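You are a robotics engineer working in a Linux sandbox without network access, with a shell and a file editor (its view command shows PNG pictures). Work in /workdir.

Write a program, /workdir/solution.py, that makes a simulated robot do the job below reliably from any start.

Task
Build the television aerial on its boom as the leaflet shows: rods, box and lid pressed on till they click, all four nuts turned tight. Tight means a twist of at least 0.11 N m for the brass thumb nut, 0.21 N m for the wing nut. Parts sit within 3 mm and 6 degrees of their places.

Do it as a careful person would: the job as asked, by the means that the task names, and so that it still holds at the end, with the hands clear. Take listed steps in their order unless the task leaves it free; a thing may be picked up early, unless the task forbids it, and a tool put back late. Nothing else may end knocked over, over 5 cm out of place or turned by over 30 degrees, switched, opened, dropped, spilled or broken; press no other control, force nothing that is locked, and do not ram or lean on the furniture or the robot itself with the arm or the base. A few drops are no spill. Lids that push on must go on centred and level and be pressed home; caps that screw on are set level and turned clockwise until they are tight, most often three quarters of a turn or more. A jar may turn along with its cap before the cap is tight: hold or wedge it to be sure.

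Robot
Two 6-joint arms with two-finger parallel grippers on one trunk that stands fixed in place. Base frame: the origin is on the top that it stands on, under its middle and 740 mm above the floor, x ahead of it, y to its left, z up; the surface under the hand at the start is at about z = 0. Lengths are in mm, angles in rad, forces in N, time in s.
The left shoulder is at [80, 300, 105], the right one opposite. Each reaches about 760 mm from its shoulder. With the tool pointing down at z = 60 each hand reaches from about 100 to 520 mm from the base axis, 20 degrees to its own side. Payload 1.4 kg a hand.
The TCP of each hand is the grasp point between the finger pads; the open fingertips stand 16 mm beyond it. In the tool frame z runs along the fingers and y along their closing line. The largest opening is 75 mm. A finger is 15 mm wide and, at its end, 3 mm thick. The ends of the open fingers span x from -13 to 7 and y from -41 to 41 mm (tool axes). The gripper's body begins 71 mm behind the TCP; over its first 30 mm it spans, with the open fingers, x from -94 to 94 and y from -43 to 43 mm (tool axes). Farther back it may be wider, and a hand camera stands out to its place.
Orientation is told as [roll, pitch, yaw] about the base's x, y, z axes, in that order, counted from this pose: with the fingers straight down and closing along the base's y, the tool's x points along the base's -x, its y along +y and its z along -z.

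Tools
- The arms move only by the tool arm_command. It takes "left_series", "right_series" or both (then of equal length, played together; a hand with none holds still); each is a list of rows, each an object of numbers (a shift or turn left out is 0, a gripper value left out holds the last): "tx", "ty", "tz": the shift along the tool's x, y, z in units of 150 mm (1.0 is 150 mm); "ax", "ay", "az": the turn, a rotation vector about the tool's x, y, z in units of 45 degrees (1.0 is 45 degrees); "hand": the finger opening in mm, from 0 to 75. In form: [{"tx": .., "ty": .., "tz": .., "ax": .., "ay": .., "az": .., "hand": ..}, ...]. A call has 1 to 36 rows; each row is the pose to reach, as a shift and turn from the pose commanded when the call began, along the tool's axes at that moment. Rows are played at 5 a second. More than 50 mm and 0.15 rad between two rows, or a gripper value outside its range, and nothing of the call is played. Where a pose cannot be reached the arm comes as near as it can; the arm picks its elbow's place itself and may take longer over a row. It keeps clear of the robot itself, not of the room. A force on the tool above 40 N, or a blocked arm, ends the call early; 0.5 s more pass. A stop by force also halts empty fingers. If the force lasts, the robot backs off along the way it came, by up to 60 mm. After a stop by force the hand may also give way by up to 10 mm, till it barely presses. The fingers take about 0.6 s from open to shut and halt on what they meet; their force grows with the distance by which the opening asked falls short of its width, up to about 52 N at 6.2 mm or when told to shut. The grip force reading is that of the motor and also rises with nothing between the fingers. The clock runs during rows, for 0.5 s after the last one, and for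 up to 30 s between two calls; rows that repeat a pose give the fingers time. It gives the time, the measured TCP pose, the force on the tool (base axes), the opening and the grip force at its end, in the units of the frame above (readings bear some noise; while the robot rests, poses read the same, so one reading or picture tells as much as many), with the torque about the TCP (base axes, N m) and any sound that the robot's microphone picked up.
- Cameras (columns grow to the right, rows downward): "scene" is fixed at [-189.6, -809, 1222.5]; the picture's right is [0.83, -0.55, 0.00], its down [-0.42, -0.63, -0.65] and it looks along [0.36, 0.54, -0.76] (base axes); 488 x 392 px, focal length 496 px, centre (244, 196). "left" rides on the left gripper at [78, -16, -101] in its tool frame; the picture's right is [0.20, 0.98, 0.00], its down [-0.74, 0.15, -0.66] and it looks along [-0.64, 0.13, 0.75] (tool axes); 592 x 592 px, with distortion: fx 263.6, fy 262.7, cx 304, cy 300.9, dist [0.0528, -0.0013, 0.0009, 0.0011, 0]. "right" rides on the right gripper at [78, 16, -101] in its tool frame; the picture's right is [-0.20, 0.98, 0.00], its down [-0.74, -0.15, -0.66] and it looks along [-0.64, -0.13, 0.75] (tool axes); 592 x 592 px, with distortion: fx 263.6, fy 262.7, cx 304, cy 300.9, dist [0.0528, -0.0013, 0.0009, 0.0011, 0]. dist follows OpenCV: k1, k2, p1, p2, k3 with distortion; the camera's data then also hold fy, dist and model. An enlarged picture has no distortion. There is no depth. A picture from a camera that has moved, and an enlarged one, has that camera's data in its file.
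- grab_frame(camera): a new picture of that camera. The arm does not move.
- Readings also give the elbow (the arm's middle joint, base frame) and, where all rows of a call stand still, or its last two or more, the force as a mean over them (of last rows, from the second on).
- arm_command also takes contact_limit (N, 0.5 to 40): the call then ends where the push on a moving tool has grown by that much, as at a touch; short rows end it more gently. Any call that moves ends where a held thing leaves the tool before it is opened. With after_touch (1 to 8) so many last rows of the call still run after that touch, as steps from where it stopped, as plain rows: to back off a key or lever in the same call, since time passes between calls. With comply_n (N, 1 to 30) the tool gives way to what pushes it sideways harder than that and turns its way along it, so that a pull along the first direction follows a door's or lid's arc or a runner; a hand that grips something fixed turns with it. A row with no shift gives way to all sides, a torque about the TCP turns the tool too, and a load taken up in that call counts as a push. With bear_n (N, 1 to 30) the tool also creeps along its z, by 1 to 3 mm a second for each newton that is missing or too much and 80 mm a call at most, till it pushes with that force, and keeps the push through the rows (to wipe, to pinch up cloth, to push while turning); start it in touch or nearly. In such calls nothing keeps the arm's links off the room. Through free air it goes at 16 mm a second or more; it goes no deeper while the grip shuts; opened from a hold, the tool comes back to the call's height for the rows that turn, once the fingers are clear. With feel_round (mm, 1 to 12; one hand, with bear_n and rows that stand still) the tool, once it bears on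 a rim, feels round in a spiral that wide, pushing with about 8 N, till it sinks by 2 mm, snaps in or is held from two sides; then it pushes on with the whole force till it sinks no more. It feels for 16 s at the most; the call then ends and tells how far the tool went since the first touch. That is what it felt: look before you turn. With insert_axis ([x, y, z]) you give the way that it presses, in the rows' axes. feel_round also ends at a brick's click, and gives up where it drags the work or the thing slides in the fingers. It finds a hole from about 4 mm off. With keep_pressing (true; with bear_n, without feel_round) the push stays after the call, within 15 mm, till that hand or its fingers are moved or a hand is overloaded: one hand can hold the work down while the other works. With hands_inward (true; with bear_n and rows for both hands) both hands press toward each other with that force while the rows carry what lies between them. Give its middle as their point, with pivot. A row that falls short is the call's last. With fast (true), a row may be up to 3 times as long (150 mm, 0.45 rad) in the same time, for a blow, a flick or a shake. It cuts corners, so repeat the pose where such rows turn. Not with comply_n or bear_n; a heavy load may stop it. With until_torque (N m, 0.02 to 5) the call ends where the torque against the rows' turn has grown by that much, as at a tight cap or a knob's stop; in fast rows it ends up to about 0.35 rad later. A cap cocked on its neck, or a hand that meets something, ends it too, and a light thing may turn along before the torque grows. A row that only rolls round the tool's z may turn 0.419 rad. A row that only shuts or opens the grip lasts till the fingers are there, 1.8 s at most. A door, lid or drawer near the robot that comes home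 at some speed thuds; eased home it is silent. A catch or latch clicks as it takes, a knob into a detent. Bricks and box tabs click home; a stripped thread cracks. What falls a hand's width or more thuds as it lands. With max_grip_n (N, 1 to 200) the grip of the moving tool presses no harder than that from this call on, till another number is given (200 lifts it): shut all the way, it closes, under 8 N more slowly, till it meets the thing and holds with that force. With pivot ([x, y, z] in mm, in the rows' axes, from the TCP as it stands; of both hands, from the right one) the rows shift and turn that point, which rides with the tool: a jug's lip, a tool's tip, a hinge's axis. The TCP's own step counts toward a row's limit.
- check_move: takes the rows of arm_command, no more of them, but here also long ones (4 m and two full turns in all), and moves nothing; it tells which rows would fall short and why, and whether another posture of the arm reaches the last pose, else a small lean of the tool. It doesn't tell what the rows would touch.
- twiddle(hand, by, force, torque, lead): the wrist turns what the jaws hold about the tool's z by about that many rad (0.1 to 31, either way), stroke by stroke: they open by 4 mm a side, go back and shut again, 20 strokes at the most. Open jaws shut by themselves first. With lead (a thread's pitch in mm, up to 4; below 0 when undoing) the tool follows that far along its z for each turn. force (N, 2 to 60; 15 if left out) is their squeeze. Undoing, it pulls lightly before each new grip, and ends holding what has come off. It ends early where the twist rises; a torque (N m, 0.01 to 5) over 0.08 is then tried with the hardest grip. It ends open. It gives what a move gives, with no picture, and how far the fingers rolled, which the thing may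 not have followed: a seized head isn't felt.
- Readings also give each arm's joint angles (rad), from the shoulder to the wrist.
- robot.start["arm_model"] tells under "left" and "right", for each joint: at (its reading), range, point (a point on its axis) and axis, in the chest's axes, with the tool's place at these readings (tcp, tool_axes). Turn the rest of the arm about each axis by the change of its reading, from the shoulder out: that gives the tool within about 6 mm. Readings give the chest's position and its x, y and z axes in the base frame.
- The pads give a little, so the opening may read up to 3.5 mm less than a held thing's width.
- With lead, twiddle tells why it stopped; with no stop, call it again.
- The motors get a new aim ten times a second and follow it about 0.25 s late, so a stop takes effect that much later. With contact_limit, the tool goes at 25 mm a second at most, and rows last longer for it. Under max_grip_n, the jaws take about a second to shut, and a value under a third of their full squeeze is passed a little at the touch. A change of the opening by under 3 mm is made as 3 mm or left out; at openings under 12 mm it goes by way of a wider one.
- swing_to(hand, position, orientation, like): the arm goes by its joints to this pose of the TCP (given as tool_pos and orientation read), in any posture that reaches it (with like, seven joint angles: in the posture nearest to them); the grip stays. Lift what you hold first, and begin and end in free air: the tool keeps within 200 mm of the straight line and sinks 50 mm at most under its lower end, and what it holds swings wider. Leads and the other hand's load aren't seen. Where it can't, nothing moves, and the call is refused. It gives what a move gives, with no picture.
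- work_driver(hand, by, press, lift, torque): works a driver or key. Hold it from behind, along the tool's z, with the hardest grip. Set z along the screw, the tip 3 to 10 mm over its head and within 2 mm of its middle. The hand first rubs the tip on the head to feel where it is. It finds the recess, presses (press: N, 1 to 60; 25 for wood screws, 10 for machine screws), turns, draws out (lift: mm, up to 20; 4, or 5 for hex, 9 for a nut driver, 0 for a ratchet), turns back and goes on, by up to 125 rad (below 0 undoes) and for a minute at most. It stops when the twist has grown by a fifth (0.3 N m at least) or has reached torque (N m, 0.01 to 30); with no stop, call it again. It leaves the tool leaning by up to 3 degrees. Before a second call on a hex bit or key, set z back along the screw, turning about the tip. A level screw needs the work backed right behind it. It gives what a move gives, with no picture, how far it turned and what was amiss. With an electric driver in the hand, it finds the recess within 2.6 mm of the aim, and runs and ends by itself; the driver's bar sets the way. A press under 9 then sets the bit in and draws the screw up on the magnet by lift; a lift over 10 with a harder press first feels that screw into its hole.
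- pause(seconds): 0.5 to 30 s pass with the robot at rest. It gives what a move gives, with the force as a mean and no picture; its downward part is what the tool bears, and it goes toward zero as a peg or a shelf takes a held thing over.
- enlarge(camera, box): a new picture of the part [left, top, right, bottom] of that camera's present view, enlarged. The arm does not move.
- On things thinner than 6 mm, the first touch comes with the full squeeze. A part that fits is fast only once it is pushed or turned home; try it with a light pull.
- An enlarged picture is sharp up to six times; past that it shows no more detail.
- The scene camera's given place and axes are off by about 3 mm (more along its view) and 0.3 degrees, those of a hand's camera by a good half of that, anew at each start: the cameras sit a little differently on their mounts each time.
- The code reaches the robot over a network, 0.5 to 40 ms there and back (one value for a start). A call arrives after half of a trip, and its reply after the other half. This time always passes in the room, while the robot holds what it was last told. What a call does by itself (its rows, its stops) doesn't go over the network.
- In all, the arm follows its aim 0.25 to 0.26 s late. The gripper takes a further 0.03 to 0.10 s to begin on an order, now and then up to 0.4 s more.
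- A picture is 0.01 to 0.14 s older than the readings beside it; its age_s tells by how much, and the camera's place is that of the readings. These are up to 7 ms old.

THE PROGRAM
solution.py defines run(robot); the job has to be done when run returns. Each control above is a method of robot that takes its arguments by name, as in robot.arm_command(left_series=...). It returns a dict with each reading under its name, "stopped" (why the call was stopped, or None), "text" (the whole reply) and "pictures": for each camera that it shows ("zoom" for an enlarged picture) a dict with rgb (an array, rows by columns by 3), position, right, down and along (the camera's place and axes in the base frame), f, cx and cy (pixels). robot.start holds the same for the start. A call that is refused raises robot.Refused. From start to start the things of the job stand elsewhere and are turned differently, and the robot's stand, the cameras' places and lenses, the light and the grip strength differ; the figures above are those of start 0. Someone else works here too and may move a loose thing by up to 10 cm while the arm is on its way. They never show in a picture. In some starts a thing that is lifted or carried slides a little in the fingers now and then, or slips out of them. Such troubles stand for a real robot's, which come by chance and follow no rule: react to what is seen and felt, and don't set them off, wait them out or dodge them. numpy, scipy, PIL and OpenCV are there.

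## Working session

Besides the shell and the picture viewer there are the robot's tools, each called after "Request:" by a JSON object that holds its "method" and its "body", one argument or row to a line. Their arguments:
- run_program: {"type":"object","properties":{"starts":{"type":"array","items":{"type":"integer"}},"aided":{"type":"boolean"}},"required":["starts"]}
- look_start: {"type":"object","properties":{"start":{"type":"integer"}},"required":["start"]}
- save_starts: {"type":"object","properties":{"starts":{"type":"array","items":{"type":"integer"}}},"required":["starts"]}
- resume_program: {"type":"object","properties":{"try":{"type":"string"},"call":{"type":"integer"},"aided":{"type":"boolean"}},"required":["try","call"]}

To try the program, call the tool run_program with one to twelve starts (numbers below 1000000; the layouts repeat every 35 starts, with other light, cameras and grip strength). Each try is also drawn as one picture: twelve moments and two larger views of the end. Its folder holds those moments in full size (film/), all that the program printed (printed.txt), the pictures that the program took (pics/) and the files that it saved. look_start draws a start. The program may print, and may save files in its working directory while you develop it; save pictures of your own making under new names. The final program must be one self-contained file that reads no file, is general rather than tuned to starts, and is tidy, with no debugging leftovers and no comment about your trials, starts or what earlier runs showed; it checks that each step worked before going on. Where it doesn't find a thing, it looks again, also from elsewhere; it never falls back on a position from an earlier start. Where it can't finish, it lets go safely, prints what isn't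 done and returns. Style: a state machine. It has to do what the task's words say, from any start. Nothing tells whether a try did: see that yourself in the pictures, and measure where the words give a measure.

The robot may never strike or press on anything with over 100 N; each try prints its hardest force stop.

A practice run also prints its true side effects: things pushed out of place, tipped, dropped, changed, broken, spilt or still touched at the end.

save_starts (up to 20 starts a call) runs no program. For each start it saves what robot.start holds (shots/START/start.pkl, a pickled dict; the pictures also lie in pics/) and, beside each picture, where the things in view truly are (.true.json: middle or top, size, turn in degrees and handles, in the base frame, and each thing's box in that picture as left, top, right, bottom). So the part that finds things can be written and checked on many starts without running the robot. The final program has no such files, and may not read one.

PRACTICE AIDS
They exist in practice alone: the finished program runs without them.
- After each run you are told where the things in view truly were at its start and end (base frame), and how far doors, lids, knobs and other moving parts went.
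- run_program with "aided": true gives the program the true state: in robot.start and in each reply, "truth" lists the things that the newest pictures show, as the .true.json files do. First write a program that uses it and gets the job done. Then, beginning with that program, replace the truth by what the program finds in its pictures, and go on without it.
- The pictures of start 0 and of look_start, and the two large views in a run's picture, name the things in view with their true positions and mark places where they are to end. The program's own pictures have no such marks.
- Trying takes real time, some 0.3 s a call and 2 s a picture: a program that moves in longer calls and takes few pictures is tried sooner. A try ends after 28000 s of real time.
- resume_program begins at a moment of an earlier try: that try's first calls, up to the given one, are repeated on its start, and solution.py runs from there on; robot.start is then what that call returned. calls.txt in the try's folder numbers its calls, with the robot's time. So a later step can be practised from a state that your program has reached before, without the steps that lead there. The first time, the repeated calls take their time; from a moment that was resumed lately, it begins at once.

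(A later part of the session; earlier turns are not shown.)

```bash
cd /workdir; cat src/d_arm.py src/e_room.py
```

```text
# ---------------------------------------------------------------------------
# An arm: its kinematics, the errors of its readings, and moving it in spite of friction
# ---------------------------------------------------------------------------

LINKS = np.array([(0, 0, 0), (20, 0, 105), (0, 0, 264), (-60, 0, 245), (0, 0, 74), (0, 0, 0)], float)
WRIST_TO_TCP = np.array([44.0, 0.0, 166.4])
STIFFNESS = np.array([80, 80, 80, 10, 10, 10.0])                    # N m / rad
PLAY = np.array([0.13, 0.06, 0.03, 0.025, 0.07, 0.05]) * DEG        # between a motor and its link
# Errors of the readings: six joint zeros (rad), the base's place (mm), and four joints' sag (rad / N m).
ERROR_MEAN = np.r_[np.zeros(9), np.array([0.08, 0.0, 0.44, 0.45]) * DEG]
ERROR_SPREAD = np.r_[np.array([1, 1, 1, 2.5, 2.5, 2.5]) * DEG, 5, 5, 4, np.array([0.04, 0.06, 0.15, 0.3]) * DEG]


class Trouble(Exception):
    """A step has not gone as planned."""


def turns_about(axis, angles):
    """Rotation matrices about the x, y or z axis (0, 1 or 2)."""
    i, j = (axis + 1) % 3, (axis + 2) % 3
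    R = np.zeros(np.shape(angles) + (3, 3))
    R[..., axis, axis] = 1
    R[..., i, i] = R[..., j, j] = np.cos(angles)
    R[..., j, i] = np.sin(angles)
    R[..., i, j] = -np.sin(angles)
    return R


class Kinematics:
    """All methods take one posture or pose, or a stack of them."""

    def __init__(self, model, chest):
        joints = [0, 1, 3, 4, 5, 6]
        self.base = np.r_[np.add(model["point"][0], chest)[:2], 0.0]
        self.mirror = math.copysign(1, self.base[1])
        self.limits = np.array(model["range"])[joints].T
        self.signs = np.array([-self.mirror, 1, 1, 1, -self.mirror, -self.mirror])
        self.errors = ERROR_MEAN.copy()

    def chain(self, q):
        """The tool's pose as the robot reckons it, and each joint's place and axis."""
        angles = (q - np.array([0, 0, 0, 0, math.pi / 2, 0])) * self.signs
        R, p, places, axes = np.eye(3), self.base + np.zeros(q.shape[:-1] + (3,)), [], []
        for i, axis in enumerate((2, 1, 1, 1, 0, 2)):
            p = p + R @ LINKS[i]
            R = R @ turns_about(axis, angles[..., i])
            places.append(p)
            axes.append(R[..., axis] * self.signs[i])
        T = np.zeros(q.shape[:-1] + (4, 4))
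        T[..., :3, :3], T[..., :3, 3], T[..., 3, 3] = R, p + R @ WRIST_TO_TCP, 1
        return T, np.stack(places, -2), np.stack(axes, -2)

    def jacobian(self, q):
        T, places, axes = self.chain(q)
        return np.concatenate([np.cross(axes, T[..., None, :3, 3] - places), axes], -1).swapaxes(-1, -2)

    def weight_torques(self, q):
        """Torques (N m) of the arm's own weight on its four middle joints."""
        T, places, axes = self.chain(q)
        ends = np.concatenate([places[..., 2:, :], T[..., None, :3, 3]], -2)
        middles, masses = (places[..., 1:, :] + ends) / 2, np.array([1.2, 1.0, 0.4, 0.4, 0.7])
        moments = [np.einsum("k,...kj->...j", masses[i:], middles[..., i:, :] - places[..., i + 1, None, :])
                   for i in range(4)]
        return np.sum(np.cross(np.stack(moments, -2), -9.81e-3 * Z) * axes[..., 1:5, :], -1)

    def bend(self, q):
        """True joint angles less the read ones."""
        bend = self.errors[:6] + np.zeros_like(q)
        bend[..., 1:5] += self.errors[9:] * self.weight_torques(q)
        return bend

    def pose_at(self, q):
        """The tool's true pose at these readings."""
        T = self.chain(q + self.bend(q))[0]
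        T[..., :3, 3] += self.errors[6:9]
        return T

    def error_slopes(self, q):
        """The tool's nudge for a unit of each error."""
        J = self.jacobian(q + self.bend(q))
        return np.c_[J, np.eye(6, 3), J[:, 1:5] * self.weight_torques(q)]

    def solve(self, T):
        """The readings at which the tool truly has this pose, and their margin to the joints' ends (rad)."""
        R = T[..., :3, :3]
        x, y, z = np.moveaxis(T[..., :3, 3] - R @ WRIST_TO_TCP - self.base - self.errors[6:9], -1, 0)
        azimuth = np.arctan2(y, x)
        R = turns_about(2, -azimuth) @ R
        pitch = np.arctan2(R[..., 0, 2], R[..., 2, 2]) % (2 * math.pi)
        out = np.hypot(x, y) - LINKS[4, 2] * np.sin(pitch) - LINKS[1, 0]
        up = z - LINKS[4, 2] * np.cos(pitch) - LINKS[1, 2]
        upper, fore = norm(LINKS[2]), norm(LINKS[3])
        stretch = (out ** 2 + up ** 2 - upper ** 2 - fore ** 2) / (2 * upper * fore)
        fold = np.arccos(np.clip(stretch, -1, 1))
        shoulder = np.arctan2(out, up) - np.arctan2(fore * np.sin(fold), upper + fore * np.cos(fold))
        elbow = fold - math.atan2(LINKS[3, 0], LINKS[3, 2])
        q = np.stack([azimuth, shoulder, elbow, pitch - shoulder - elbow, -np.arcsin(np.clip(R[..., 1, 2], -1, 1)),
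                      np.arctan2(R[..., 1, 0], R[..., 1, 1])], -1) * self.signs
        q[..., 4] += math.pi / 2
        q -= self.bend(q - self.bend(q))
        margin = np.minimum(q - self.limits[0], self.limits[1] - q).min(-1)
        return q, np.minimum(margin, np.minimum(1.5 * (0.985 - stretch), shoulder + 0.75))


def line_between(A, B, step_mm=30.0, step_rad=0.1):
    """Poses along the straight way from A to B, without A."""
    d = gap(A, B)
    n = max(1, math.ceil(max(norm(d[:3]) / step_mm, norm(d[3:]) / step_rad)))
    return np.array([nudge(A, d * k / n) for k in range(1, n + 1)])


class Arm(Kinematics):
    """The motors stop short of their aim by their friction, so each row leads its goal by that much."""

    def __init__(self, robot, side):
        super().__init__(robot.start["arm_model"][side], robot.start["chest position"])
        self.robot, self.side = robot, side
        self.mount = CAMERA[side]
        self.friction = np.array([4.5, 13, 11, 12, 11, 9]) * 1e-3
        self.droop = np.zeros(6)
        self.slack = np.zeros(6)              # on which side of its play each link is, -1 to 1
        self.motors = None
        self.note(robot.start)
        self.aim, self.aim_known = self.motors.copy(), False
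        self.hand = self.opening

    def note(self, reply):
        """Take over the readings of a reply."""
        motors = np.array(reply[self.side + "_joint angles"])[[0, 1, 3, 4, 5, 6]]
        if self.motors is not None:
            self.slack = np.clip(self.slack + (motors - self.motors) / PLAY, -1, 1)
        self.motors, self.q = motors, motors - PLAY * self.slack
        self.pose = self.pose_at(self.q)
        self.opening = reply[self.side + "_finger_gap"]
        self.force = np.array(reply.get(self.side + "_mean force", reply[self.side + "_contact_force"]))
        self.reply = reply

    def call(self, tool, **arguments):
        try:
            reply = getattr(self.robot, tool)(**arguments)
        except self.robot.Refused as refusal:
            raise Trouble(f"{tool} was refused: {refusal}") from refusal
        if self.side + "_joint angles" in reply:
            self.note(reply)
        return reply

    def send(self, aims, hand=None, **options):
        """Play these joint aims as rows.  Returns why the robot stopped early, or None."""
        for first in range(0, len(aims), 36):
            chunk = np.array(aims[first:first + 36])
            rows = []
            for T in inv(self.chain(self.aim)[0]) @ self.chain(chunk)[0]:
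                numbers = np.r_[T[:3, 3] / 150, rotvec(T[:3, :3]) / (45 * DEG)]
                rows.append(dict(zip(("tx", "ty", "tz", "ax", "ay", "az"), numbers.tolist())))
            if hand is not None:
                rows[0]["hand"] = self.hand = float(hand)
            stopped = self.call("arm_command", **{self.side + "_series": rows}, **options)["stopped"]
            self.aim = chunk[-1]
            if stopped:
                self.aim, self.aim_known = self.motors.copy(), False
                return stopped
        return None

    def anchor(self):
        """Give the robot an absolute aim, where the arm is now.  Only for free air."""
        aim = np.clip(self.motors, self.limits[0] + 0.02, self.limits[1] - 0.02)
        T = self.chain(aim)[0]
        self.call("swing_to", hand=self.side, position=T[:3, 3].tolist(), like=np.insert(aim, 2, 0).tolist(),
                  orientation=Rotation.from_matrix(T[:3, :3] @ DOWN).as_euler("xyz").tolist())
        self.aim, self.aim_known = aim, True

    def follow(self, path, push=None, free=False, **options):
        """Go through these postures.  push gives a force (N) to bear with, for all rows or for each."""
        path = np.atleast_2d(path)
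        pushes = np.broadcast_to(np.zeros(3) if push is None else push, (len(path), 3))
        loads = np.einsum("kij,ki->kj", self.jacobian(path)[:, :3], pushes) / 1000 / STIFFNESS
        held, way, aims = self.q.copy(), np.zeros(6), []
        for q, load in zip(path, loads):
            moves = np.abs(q - held) > 1.1e-3
            way[moves], held[moves] = np.sign(q - held)[moves], q[moves]
            aims.append(held + way * (self.friction + PLAY) + load - self.droop)
        rest = aims[-1] - way * self.friction
        before, rows = self.aim, []
        for aim in aims + [aims[-1], rest]:
            aim = np.clip(aim, self.limits[0] + 0.003, self.limits[1] - 0.003)
            distance, angle = apart(*self.chain(np.array([before, aim]))[0])
            n = 1 + int(max(distance / 44, angle / 0.13))
            rows += [before + (aim - before) * k / n for k in range(1, n + 1)]
            before = aim
        start = self.q
        stopped = self.send(rows, **options)
        if free and self.aim_known:
            miss = self.q - path[-1]
            if np.abs(miss).max() > 0.035:
                self.aim_known = False
            else:
                far = np.abs(path[-1] - (path[-3] if len(path) > 2 else start)) > 0.01
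                self.friction = np.clip(self.friction - 0.15 * far * way * miss, 0.002, 0.04)
                self.droop += 0.15 * far * miss
        return stopped

    def glide(self, T, step_mm=30.0, step_rad=0.1, **options):
        """Take the tool to a pose along a straight line."""
        path, margin = self.solve(line_between(self.pose, T, step_mm, step_rad))
        if margin.min() < -0.03:
            raise Trouble("a pose is out of reach")
        return self.follow(path, **options)

    def settle(self, T, within=0.5, tries=3):
        """Correct what is left between the tool and a pose close by."""
        for _ in range(tries):
            distance, angle = apart(self.pose, T)
            if distance < within and angle < 0.01:
                break
            self.glide(T)

    def grip(self, opening, **options):
        """Open or shut the fingers, and give them time to get there."""
        self.send([self.aim] * 4, hand=opening, **options)

    def look(self, points=None, border=1.15):
        """A picture of the hand's camera; enlarged round these points, if any are given."""
        box_px = None if points is None else self.frame_round(points, border)
        if box_px is None:
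            view = View(self.call("grab_frame", camera=self.side)["pictures"][self.side])
        else:
            view = View(self.call("enlarge", camera=self.side, box=box_px)["pictures"]["zoom"])
        view.pose = self.pose @ self.mount
        return view

    def frame_round(self, points, border):
        """The square part of the picture that holds these points, or None if that is most of it."""
        uv = self.lens.pixels(carry(inv(self.pose @ self.mount), points))
        low, high = np.clip(uv.min(0), 0, self.lens.size), np.clip(uv.max(0), 0, self.lens.size)
        side = max(border * (high - low).max(), self.lens.size[0] / 6)
        if side > 0.75 * self.lens.size[0]:
            return None
        corner = np.clip((low + high - side) / 2, 0, self.lens.size - side)
        return [int(v) for v in (*corner, *(corner + side))]

    def lens(self):
        return View(self.robot.start["pictures"][self.side])


# ---------------------------------------------------------------------------
# Obstacles, as maps of heights, and ways between them
# ---------------------------------------------------------------------------

WORK_AREA = ((-265, 435), (-505, 600))       # the table's free part, in the boom's frame
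PARKED = np.array([-1.55, -0.1, 1.35, 1.2, math.pi / 2, 0.0])


class Heights:
    """The height of the obstacles over each square millimetre, with each widened by a margin."""
    CORNER, SIZE = np.array([-300, -1200]), (1300, 2400)

    def __init__(self, solids, margin):
        self.cells = np.zeros(self.SIZE, np.int16)
        for points in sorted(solids, key=lambda p: p[:, 2].max()):
            rim = cv2.convexHull(np.rint((points[:, :2] - self.CORNER)[:, ::-1] * 8).astype(np.int32))
            top = math.ceil(points[:, 2].max() - 0.3)
            cv2.fillConvexPoly(self.cells, rim, top, shift=3)
            cv2.polylines(self.cells, [rim], True, top, round(2 * margin), shift=3)

    def above(self, P):
        """How far each point lies above the obstacles."""
        i, j = np.moveaxis(np.clip(np.rint(P[..., :2] - self.CORNER), 0, np.subtract(self.SIZE, 1)).astype(int), -1, 0)
        return P[..., 2] - self.cells[i, j]

    def clearance(self, points, poses):
        """The least height of the points above the obstacles, at each of the poses."""
        return self.above(points @ poses[..., :3, :3].swapaxes(-1, -2) + poses[..., None, :3, 3]).min(-1)


def solids_of(shape, T):
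    return [carry(T, piece.points) for piece in shape.pieces]


def slab(xs, ys, top):
    return np.array([(x, y, top) for x in xs for y in ys], float)


def furniture(boom, leaflet):
    """What stands round the work: the cradle, the leaflet, the wall, and other people's kits."""
    (_, back), (right, left) = WORK_AREA
    room = [slab((back + 25, 700), (-1500, 1500), 900),
            slab((-130, back), (right - 30, -1500), 70), slab((230, back), (right - 200, -1500), 300),
            slab((-300, back), (left + 130, 1500), 170), slab((230, back), (left + 130, 1500), 300)]
    stand = [slab((x, 190), (-217, 217), (x + 14) * 265 / 142) for x in range(-4, 140, 10)]
    return ([carry(boom, points) for points in room] + [carry(leaflet, points) for points in stand]
            + solids_of(BOOM, boom) + solids_of(STEP, boom))


class Obstacles:
    """What one arm has to keep clear of while the other is parked."""

    def __init__(self, arm, solids):
        self.arm = arm
        x, y, _ = arm.base
        solids = solids + [circle((x, y, 150), Z, 48), circle((x, -y, 450), Z, 70),
                           slab((x - 70, x + 80), (-y, -y * 2.5), 550), slab((-200, 55), (-90, 90), 500),
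                           slab((x - 40, x + 40), (y - 102, y + 102), 8), slab((x - 40, x + 40), (-y - 102, -y + 102), 8)]
        self.tight, self.loose = Heights(solids, 1.5), Heights(solids, 9)

    def bulk_clearance(self, q, T, opening):
        """Of the hand's body, the wrist and the forearm."""
        places = self.arm.chain(q)[1]
        spine = np.stack([places[..., 3, :] + (places[..., 2, :] - places[..., 3, :]) * t for t in (0, 0.3, 0.6)], -2)
        round_it = np.array([(0, 0, -40), (35, 0, -20), (-35, 0, -20), (0, 40, -20), (0, -40, -20)])
        links = self.loose.above(spine[..., None, :] + round_it).min((-1, -2))
        return np.minimum(links, self.loose.clearance(hand_points(round(opening))[1], T))

    def near_clearance(self, q, T, opening):
        """The hand's clearance where the fingers are meant to work close to things."""
        return np.minimum(self.tight.clearance(hand_points(round(opening))[0], T), self.bulk_clearance(q, T, opening) - 2)

    def far_clearance(self, q, T, opening, load=None):
        """The clearance of the hand, and of the points that it carries, for moving about."""
        points = hand_points(round(opening))[0][::3]
        points = points if load is None else np.r_[points, load]
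        return np.minimum(self.loose.clearance(points, T), self.bulk_clearance(q, T, opening))

    def routes(self, start, goal):
        """Corner postures of the ways to try: leaning the arm back more and more, then by a detour."""
        def raised(q, lean):
            return np.r_[q[0], max(q[1] - lean, min(q[1], -0.45)), q[2:]]

        leans = sorted(itertools.product((0, 0.12, 0.3, 0.55), repeat=2), key=sum)
        for a, b in leans:
            yield [start, raised(start, a), raised(goal, b), goal]
        dice = np.random.default_rng(0)
        for k in range(150):
            a, b = leans[k % len(leans)]
            first, last = raised(start, a), raised(goal, b)
            middle = np.r_[0.0, PARKED[1:]] if k % 3 else (first + last) / 2
            vias = [np.where(dice.random(6) < 0.5, q, middle + dice.normal(0, 0.002 * k, 6)) for q in (first, last)]
            yield [start, first, *np.clip(vias, self.arm.limits[0] + 0.05, self.arm.limits[1] - 0.05), last, goal]

    def way_to(self, goal, opening, load=None):
        """Postures that lead to the goal, clear of everything."""
        arm, best = self.arm, (math.inf, None)
        ends = np.array([arm.q, goal])
        needed = np.clip(self.far_clearance(ends, arm.pose_at(ends), opening, load) - 2, -80, 15)
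        for corners in self.routes(*ends):
            path = joint_path(arm, corners, 10)
            T = arm.pose_at(path)
            from_ends = np.linalg.norm(T[:, None, :3, 3] - T[[0, -1], :3, 3], axis=2)
            wanted = np.minimum((needed + 0.25 * from_ends).min(1), 15)
            short = (wanted - self.far_clearance(path, T, opening, load))[from_ends.min(1) > 8].max(initial=0)
            best = min(best, (short, corners), key=lambda item: item[0])
            if short <= 0:
                break
        if best[0] > 10:
            raise Trouble("there is no clear way")
        return joint_path(arm, best[1], 36)


def joint_path(kinematics, corners, step_mm):
    """Postures between the corners, so close that no point of the hand moves much more than a step."""
    path = []
    for a, b in zip(corners, corners[1:]):
        T = kinematics.chain(np.linspace(a, b, 5))[0]
        moves = np.array([apart(A, B) for A, B in zip(T, T[1:])]).max(0) * 4
        path += list(np.linspace(a, b, 1 + math.ceil(max(moves[0], 330 * moves[1]) / step_mm))[1:])
    return np.array(path or [corners[-1]])


def tool_axes(heading, lean=0.0, roll=0.0, side_lean=0.0):
    """The tool pointing down, rolled about itself, then leaned outward along the heading."""
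    return rot(Z * heading) @ rot(-Y * lean) @ rot(X * side_lean) @ rot(Z * roll) @ DOWN
```

```bash
cd /workdir; cat src/f_calib.py src/g_parts.py
```

```text
# ---------------------------------------------------------------------------
# Finding the boom, and learning from it how far the arms' readings are off
# ---------------------------------------------------------------------------

JOINT_NOISE = 0.09 * DEG


def scan_table(shape, view, xs, ys, step):
    """Where on the table, between these bounds, an upright and unturned shape matches the view best."""
    found = [(0.0, shift(xs[0], ys[0], 0))]
    for middle in range(int(ys[0]) + 25, int(ys[1]), 50):
        line = outline(shape, shift(np.mean(xs), middle, 0), view, count=400)
        poses = [shift(x, y, 0) for x in np.arange(*xs, step) for y in np.arange(middle - 25, middle + 25, step)]
        if len(line.points) > 100:
            scores = match(line, poses, view, step)
            found.append((scores.max(), poses[np.argmax(scores)]))
    start = max(found, key=lambda item: item[0])[1]
    result = fit(shape, start, [view], trust((10, 10, 2), (0.2, 0.2, 1.5)), spreads=step * np.geomspace(1.2, 0.3, 6))
    return level(result.pose), result.score


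def scene_view(robot, points=None):
    """A picture of the scene camera; enlarged round these points, if any are given."""
    if points is None:
        return View(robot.grab_frame(camera="scene")["pictures"]["scene"])
    lens = View(robot.start["pictures"]["scene"])
    uv = np.clip(lens.project(points), 0, lens.size)
    size = lens.size * max(np.max(np.ptp(uv, axis=0) / lens.size), 1 / 6)
    corner = np.clip((uv.min(0) + uv.max(0) - size) / 2, 0, lens.size - size)
    return View(robot.enlarge(camera="scene", box=[int(v) for v in (*corner, *(corner + size))])["pictures"]["zoom"])


def boom_stripe(views, xs, ys):
    """Where the views show a bright grey stripe as long as the boom, beside the cradle's dark flank.

    Bare table counts against a place, and what is hidden by an arm does not count."""
    x, y = np.meshgrid(xs, ys, indexing="ij")
    stripe = bare = np.zeros(x.shape)
    for view in views:
        spots = [view.project(np.stack([x + dx, y, 0 * x + z], -1))
                 for dx, z in ((-38, 0), (-17, 7), (0, BOOM_TOP), (18, BOOM_TOP))]
        near, flank, top, beyond = (view.read(uv) for uv in spots)
        signs = [(top - flank)[..., 0] / 2, (near - flank)[..., 0], (top - beyond)[..., 0], (near - top)[..., 2]]
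        stripe = np.maximum(stripe, np.clip(np.min(signs, axis=0) / 0.08, 0, 1) * view.inside(spots[2]))
        bare = np.maximum(bare, (np.minimum(top, flank)[..., 2] > 0.15) * view.inside(spots[2]))
    share = cv2.blur(stripe - 0.5 * bare * (1 - stripe), (int(555 / (ys[1] - ys[0])) | 1, 3), borderType=cv2.BORDER_CONSTANT)
    i, j = np.unravel_index(np.argmax(share), share.shape)
    return xs[i], ys[j], share[i, j]


def find_boom(robot):
    """The boom's rough pose from the scene camera, and the share of its length that shows there."""
    views = [View(robot.start["pictures"]["scene"]), scene_view(robot)]
    x, y, _ = boom_stripe(views, np.arange(150, 520, 2.0), np.arange(-900, 900, 4.0))
    views[1] = scene_view(robot, slab((x - 60, x + 60), (y - 450, y + 450), 0))
    x, y, share = boom_stripe(views, x + np.arange(-20, 20, 1.5), y + np.arange(-550, 550, 2.0))
    return shift(x, y, 0), share


def level(T):
    """The pose on the table that is nearest to T."""
    return pose((*T[:2, 3], 0), rot(Z * math.atan2(T[1, 0], T[0, 0])))


def mount_camera(arm):
    """Find where the camera sits on the hand, from the way that it sees the open fingers."""
    arm.grip(75)
    shape = fingers(round(arm.opening, 1))
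    view = arm.look(carry(arm.pose, shape.points[shape.points[:, 2] > -20]), 1.25)
    view.pose = CAMERA[arm.side]
    found = max((fit(shape, start, [view], trust(2, 0.17), spreads=(3, 2, 1.5, 1, 0.6, 0.3, 0.2), expected=np.eye(4))
                 for start in [np.eye(4)] + slide(shape, [np.eye(4)], view, 7)), key=lambda f: f.score)
    if found.score > 0.6:
        arm.mount = inv(found.pose) @ CAMERA[arm.side]
    return found.score > 0.6


class Calibration:
    """Least squares over both arms' errors and the boom's place on the table."""

    def __init__(self, arms, boom):
        self.arms, self.boom, self.sightings = arms, boom, []
        self.mean = np.r_[ERROR_MEAN, ERROR_MEAN, boom[:2, 3], math.atan2(boom[1, 0], boom[0, 0])]
        self.spread = np.r_[ERROR_SPREAD, ERROR_SPREAD, 12, 18, 0.5 * DEG]
        self.values, self.covariance = self.mean.copy(), np.diag(self.spread ** 2)

    def slopes(self, arm, q):
        """How the boom, as seen from this posture, departs from its pose with each unknown, and by noise."""
        to_boom = lever(self.boom[:3, 3] - arm.pose_at(q)[:3, 3])
        own = to_boom @ arm.error_slopes(q)
        A = np.zeros((6, len(self.values)))
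        first = self.arms.index(arm) * len(ERROR_MEAN)
        A[:, first:first + len(ERROR_MEAN)], A[:, -3:] = own, -np.eye(6)[:, [0, 1, 5]]
        return A, JOINT_NOISE ** 2 * own[:, :6] @ own[:, :6].T + to_boom @ np.linalg.inv(trust(0.3, 0.05)) @ to_boom.T

    def doubt(self, arm):
        """Covariance of the boom's pose as this arm's camera would see it now."""
        A, noise = self.slopes(arm, arm.q)
        return A @ self.covariance @ A.T + noise

    def slide_along(self, arm, view):
        """An end of the boom may have been hidden from the scene camera: try places all along its line."""
        hand = [(gripper(round(arm.opening)), arm.pose)]
        fits = [seek(BOOM, self.boom @ shift(0, y, 0), view, 2 * self.doubt(arm), hand) for y in range(-160, 161, 40)]
        found = max(fits, key=lambda f: f.score)
        if found.score > 0.55 and abs(found.pose[1, 3] - self.boom[1, 3]) > 35:
            self.boom[1, 3] = self.mean[-2] = self.values[-2] = found.pose[1, 3]
        return found.score > 0.55

    def sight(self, arm, view):
        """Find the boom in a view and add that to what is known.  Returns whether it was found."""
        doubt = self.doubt(arm)
        prior = np.linalg.inv(4 * doubt)
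        found = seek(BOOM, self.boom, view, 4 * doubt, [(gripper(round(arm.opening)), arm.pose)])
        if found.score < 0.55 or found.seen < 150:
            return False
        info = found.info + 0.02 * prior
        seen = nudge(self.boom, np.linalg.solve(info, (found.info + prior) @ gap(self.boom, found.pose)))
        self.sightings.append((arm, arm.q, inv(arm.pose) @ seen, np.linalg.inv(info)))
        self.solve()
        return True

    def solve(self):
        for _ in range(3):
            H, g = np.diag(self.spread ** -2.0), (self.mean - self.values) / self.spread ** 2
            for arm, q, seen, covariance in self.sightings:
                A, noise = self.slopes(arm, q)
                miss, W = gap(arm.pose_at(q) @ seen, self.boom), np.linalg.inv(covariance + noise)
                left = miss if len(self.sightings) > 8 else 0 * miss
                W = W / (1 + left @ W @ left / 30)
                H, g = H + A.T @ W @ A, g + A.T @ W @ miss
            self.covariance = np.linalg.inv(H)
            self.values = self.values + self.covariance @ g
            self.boom = pose((*self.values[-3:-1], 0), rot(Z * self.values[-1]))
            for arm, errors in zip(self.arms, np.split(self.values[:-3], 2)):
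                arm.errors = errors
                arm.note(arm.reply)


# ---------------------------------------------------------------------------
# The kinds of parts, and telling them in a picture
# ---------------------------------------------------------------------------

DENSITY = {"metal": 2.7, "steel": 7.8, "brass": 8.5}
HALF_TURN = turn(Z, math.pi)


class Kind:
    """core: height of the middle of its bulk; spread: how far from there it is still thick;
    spins: in how many equal steps it can be turned about its z and be the same."""

    def __init__(self, name, shape, count, colour, core, spread, spins=2):
        self.name, self.shape, self.count, self.colour = name, shape, count, colour
        self.core, self.spread = core * Z, spread
        self.twins = [turn(Z, 2 * math.pi * k / spins) for k in range(spins)]
        self.skin = shape.skin(4)
        masses = [piece.volume * DENSITY.get(piece.tone, 1.2) for piece in shape.pieces]
        self.balance = np.average([piece.points.mean(0) for piece in shape.pieces], 0, masses)
        self.rests = self.find_rests()

    def find_rests(self):
        """The poses in which the part stays lying on a table, with its core over the origin."""
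        points, rests, downs = self.shape.points, [], []
        planes = np.unique(ConvexHull(points).equations.round(3), axis=0)
        for *down, offset in planes[np.argsort(planes[:, 2])]:
            down = unit(down)
            T = pose(R=rot(X * math.pi if down[2] > 0.9999 else unit(cross(down, -Z)) * angle_between(down, -Z)))
            P, balance = carry(T, points), carry(T, self.balance)
            foot = P[P[:, 2] < P[:, 2].min() + 0.15, :2] - balance[:2]
            steady = cv2.pointPolygonTest(cv2.convexHull(foot.astype(np.float32)), (0, 0), True)
            if steady > 0.1 * (balance[2] - P[:, 2].min()) and all(angle_between(down, d) > 0.2 for d in downs):
                downs += [twin[:3, :3] @ down for twin in self.twins]
                rests.append(shift(*-carry(T, self.core)[:2], -P[:, 2].min()) @ T)
        return rests

    def dropped(self, T, view, floor):
        """The pose of rest on the floor that looks most like T in the view."""
        rest = self.settled(T, floor)
        core = carry(rest, self.core)
        return pose(view.ground(view.project(carry(T, self.core)), core[2]) - core) @ rest

    def settled(self, T, floor=0.0):
        """The pose of rest on the floor that is nearest to T."""
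        twin, rest = max(itertools.product(self.twins, self.rests), key=lambda pair: (T @ pair[0])[2, :3] @ pair[1][2, :3])
        M = (T @ twin)[:3, :3] @ rest[:3, :3].T
        yaw = math.atan2(M[1, 0] - M[0, 1], M[0, 0] + M[1, 1])
        return shift(*carry(T, self.core)[:2], floor) @ turn(Z, yaw) @ rest @ inv(twin)


ROD = Kind("rod", rod_shape(64, "black"), 8, "grey", 5, 14)
REFLECTOR = Kind("reflector", rod_shape(115, "red"), 1, "red", 5, 14)
BLOCK = Kind("clamp block", block_shape(), 1, "grey", 11, 30)
STRAP = Kind("strap", strap_shape(), 1, "grey", 6, 32)
WING_NUT = Kind("wing nut", wing_nut_shape(), 2, "grey", 9, 15)
THUMB_NUT = Kind("thumb nut", thumb_nut_shape(), 2, "yellow", 8.5, 9, spins=20)
BASE = Kind("box base", base_shape(), 1, "yellow", 4, 25)
DIPOLE = Kind("dipole", dipole_shape(), 1, "grey", 14, 14, spins=1)
DIPOLE.rests.append(np.eye(4))               # level, on its wooden step
BOARD = Kind("board", board_shape(), 1, "green", 3, 22)
LID = Kind("lid", lid_shape(), 1, "yellow", 17.5, 25)
UNKNOWN = Kind("unknown thing", Shape(tube((0, 0, 0), (0, 0, 30), 15, "black")), 0, "any", 8, 0, spins=20)
KINDS = (BLOCK, STRAP, WING_NUT, BASE, DIPOLE, BOARD, THUMB_NUT, LID, REFLECTOR, ROD)


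@dataclass(eq=False)
class Part:
    kind: Kind
    pose: np.ndarray
    score: float = 0.0
    detail: float = 0.0     # pixels to a millimetre, when it was last seen
    held: bool = False
    mounted: bool = False

    @property
    def core(self):
        return carry(self.pose, self.kind.core)


@dataclass
class Spot:
    """A patch of a picture that is not bare table, round its thickest point."""
    middle: np.ndarray
    pixels: np.ndarray
    thickness: float        # mm
    colour: str
    place: np.ndarray


def disc(radius):
    return cv2.getStructuringElement(cv2.MORPH_ELLIPSE, (2 * max(1, round(radius)) + 1,) * 2)


def find_spots(view, ignored, wooden):
    """The patches that differ from the table and are thicker than a rod's tube, the thickest first.

    Where the wooden step shows, only a patch's colour counts."""
    samples = view.colour[::8, ::8][ignored[::8, ::8] == 0]
    if len(samples) < 100:
        return []
    off = view.colour - np.median(samples, axis=0)
    grid = (np.stack(np.meshgrid(np.arange(16), np.arange(16)), -1) + 0.5) * view.size / 16
    depths = carry(inv(view.pose), view.ground(grid, 9))[..., 2].astype(np.float32)
    pixel = cv2.resize(depths, view.size.tolist()) / view.f[0]
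    odd = (view.sharpness > 0.04) | (np.abs(off[..., 2]) > 0.14) | (np.abs(off[..., 1]) > 0.16)
    odd &= (wooden == 0) | (np.abs(off[..., 1] - 0.1) > 0.17) | (off[..., 2] > 0.2)
    odd = cv2.morphologyEx(odd.astype(np.uint8), cv2.MORPH_CLOSE, disc(2))
    gaps = cv2.connectedComponents(1 - odd, connectivity=4)[1]
    odd = (odd | (np.bincount(gaps.ravel(), pixel.ravel() ** 2) < 200)[gaps]) & (ignored == 0)
    thickness = 2 * (cv2.distanceTransform(odd, cv2.DIST_L2, 5) - 2) * pixel
    labels, spots = cv2.connectedComponents(odd)[1], []
    while thickness.max() > 8:
        row, column = np.unravel_index(np.argmax(thickness), thickness.shape)
        v, u = np.nonzero(labels == labels[row, column])
        away, thick = np.hypot(u - column, v - row) * pixel[row, column], thickness[row, column]
        _, red, yellow = off[v, u][away < thick / 2 + 6].T
        shares = {"red": 2 * np.mean(red > 0.4), "green": np.mean(red < -0.35), "yellow": np.mean(yellow > 0.2), "grey": 0.15}
        spots.append(Spot(np.array([column, row]), np.c_[u, v][away < 26], thick, max(shares, key=shares.get),
                          view.ground((column, row), 9)))
        thickness[v[away < 14 + thick / 2], u[away < 14 + thick / 2]] = 0
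    return spots


def fit_lying(kind, T, view, blockers, floor, reach=2.5, count=150):
    """Fit a part that lies about as T tells; if that fails, let it lean on a blocker that it touches."""
    rest, spreads = kind.settled(T, floor), np.geomspace(reach, 0.3, 6)
    flat = fit(kind.shape, rest, [view], trust((8, 8, 1.2), (0.7, 0.7, 10)), blockers, spreads, count=count)
    if flat.score > 0.75 or all(shape.distance(carry(inv(place) @ T, kind.skin)).min() > 4 for shape, place in blockers):
        return flat
    leaning = fit(kind.shape, T, [view], trust((8, 8, 4), 10), blockers, np.geomspace(1.5 * reach, 0.3, 10), rest, count)
    sunk = carry(leaning.pose, kind.shape.points)[:, 2].min() < -4
    return flat if sunk or leaning.score < flat.score + 0.1 else leaning


def explains(kind, found, view, spot):
    """How well a fitted part accounts for a spot: by its own edges, by covering the spot, and by the spot's edges."""
    u, v = spot.pixels.T
    shown = cv2.dilate(view.cover(solids_of(kind.shape, found.pose)), disc(4))
    drawn = np.zeros(view.size[::-1], np.uint8)
    uv = np.rint(view.project(carry(found.pose, outline(kind.shape, found.pose, view, count=500).points))).astype(int)
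    drawn[uv[:, 1], uv[:, 0]] = 1
    edges = np.average(cv2.dilate(drawn, disc(3))[v, u], weights=(view.sharpness[v, u] > 0.045) + 1e-6)
    return found.score * (0.4 + 0.4 * shown[v, u].mean() + 0.2 * edges) * min(1.0, found.seen / 60) * shown[tuple(spot.middle[::-1])]


def recognise(view, spot, kinds, blockers, floor):
    """The parts that may be what shows at a spot, the likeliest first."""
    guesses = []
    for kind in kinds:
        for number, rest in enumerate(kind.rests):
            at = shift(*view.ground(spot.middle, floor + carry(rest, kind.core)[2])[:2], floor)
            fine = np.linspace(-15, 15, 3 + int(kind.shape.radius / 7))[:-1] * DEG
            for yaw in np.arange(0, 360 / (min(len(kind.twins), 12) if rest[2, 2] ** 2 > 0.99 else 1), 30) * DEG:
                line = outline(kind.shape, at @ turn(Z, yaw) @ rest, view, count=70)
                if len(line.points) > 20:
                    swept = [sweep(line, at @ turn(Z, yaw + a) @ rest, view, kind.spread, 1.2) for a in fine]
                    guesses.append((*max(swept, key=lambda item: item[0]), kind, number))
    parts, tried = [], []
    for _, shifted, kind, number in sorted(guesses, key=lambda guess: -guess[0]):
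        if tried.count((kind, number)) < 2 and sum(k is kind for k, _ in tried) < 3:
            tried.append((kind, number))
            found = fit_lying(kind, kind.dropped(swung(view, *shifted), view, floor), view, blockers, floor)
            likely = 0.9 if found.pose[2, 2] < -0.5 else 1.0
            parts.append(Part(kind, found.pose, likely * explains(kind, found, view, spot)))
    return sorted(parts, key=lambda part: -part.score)
```

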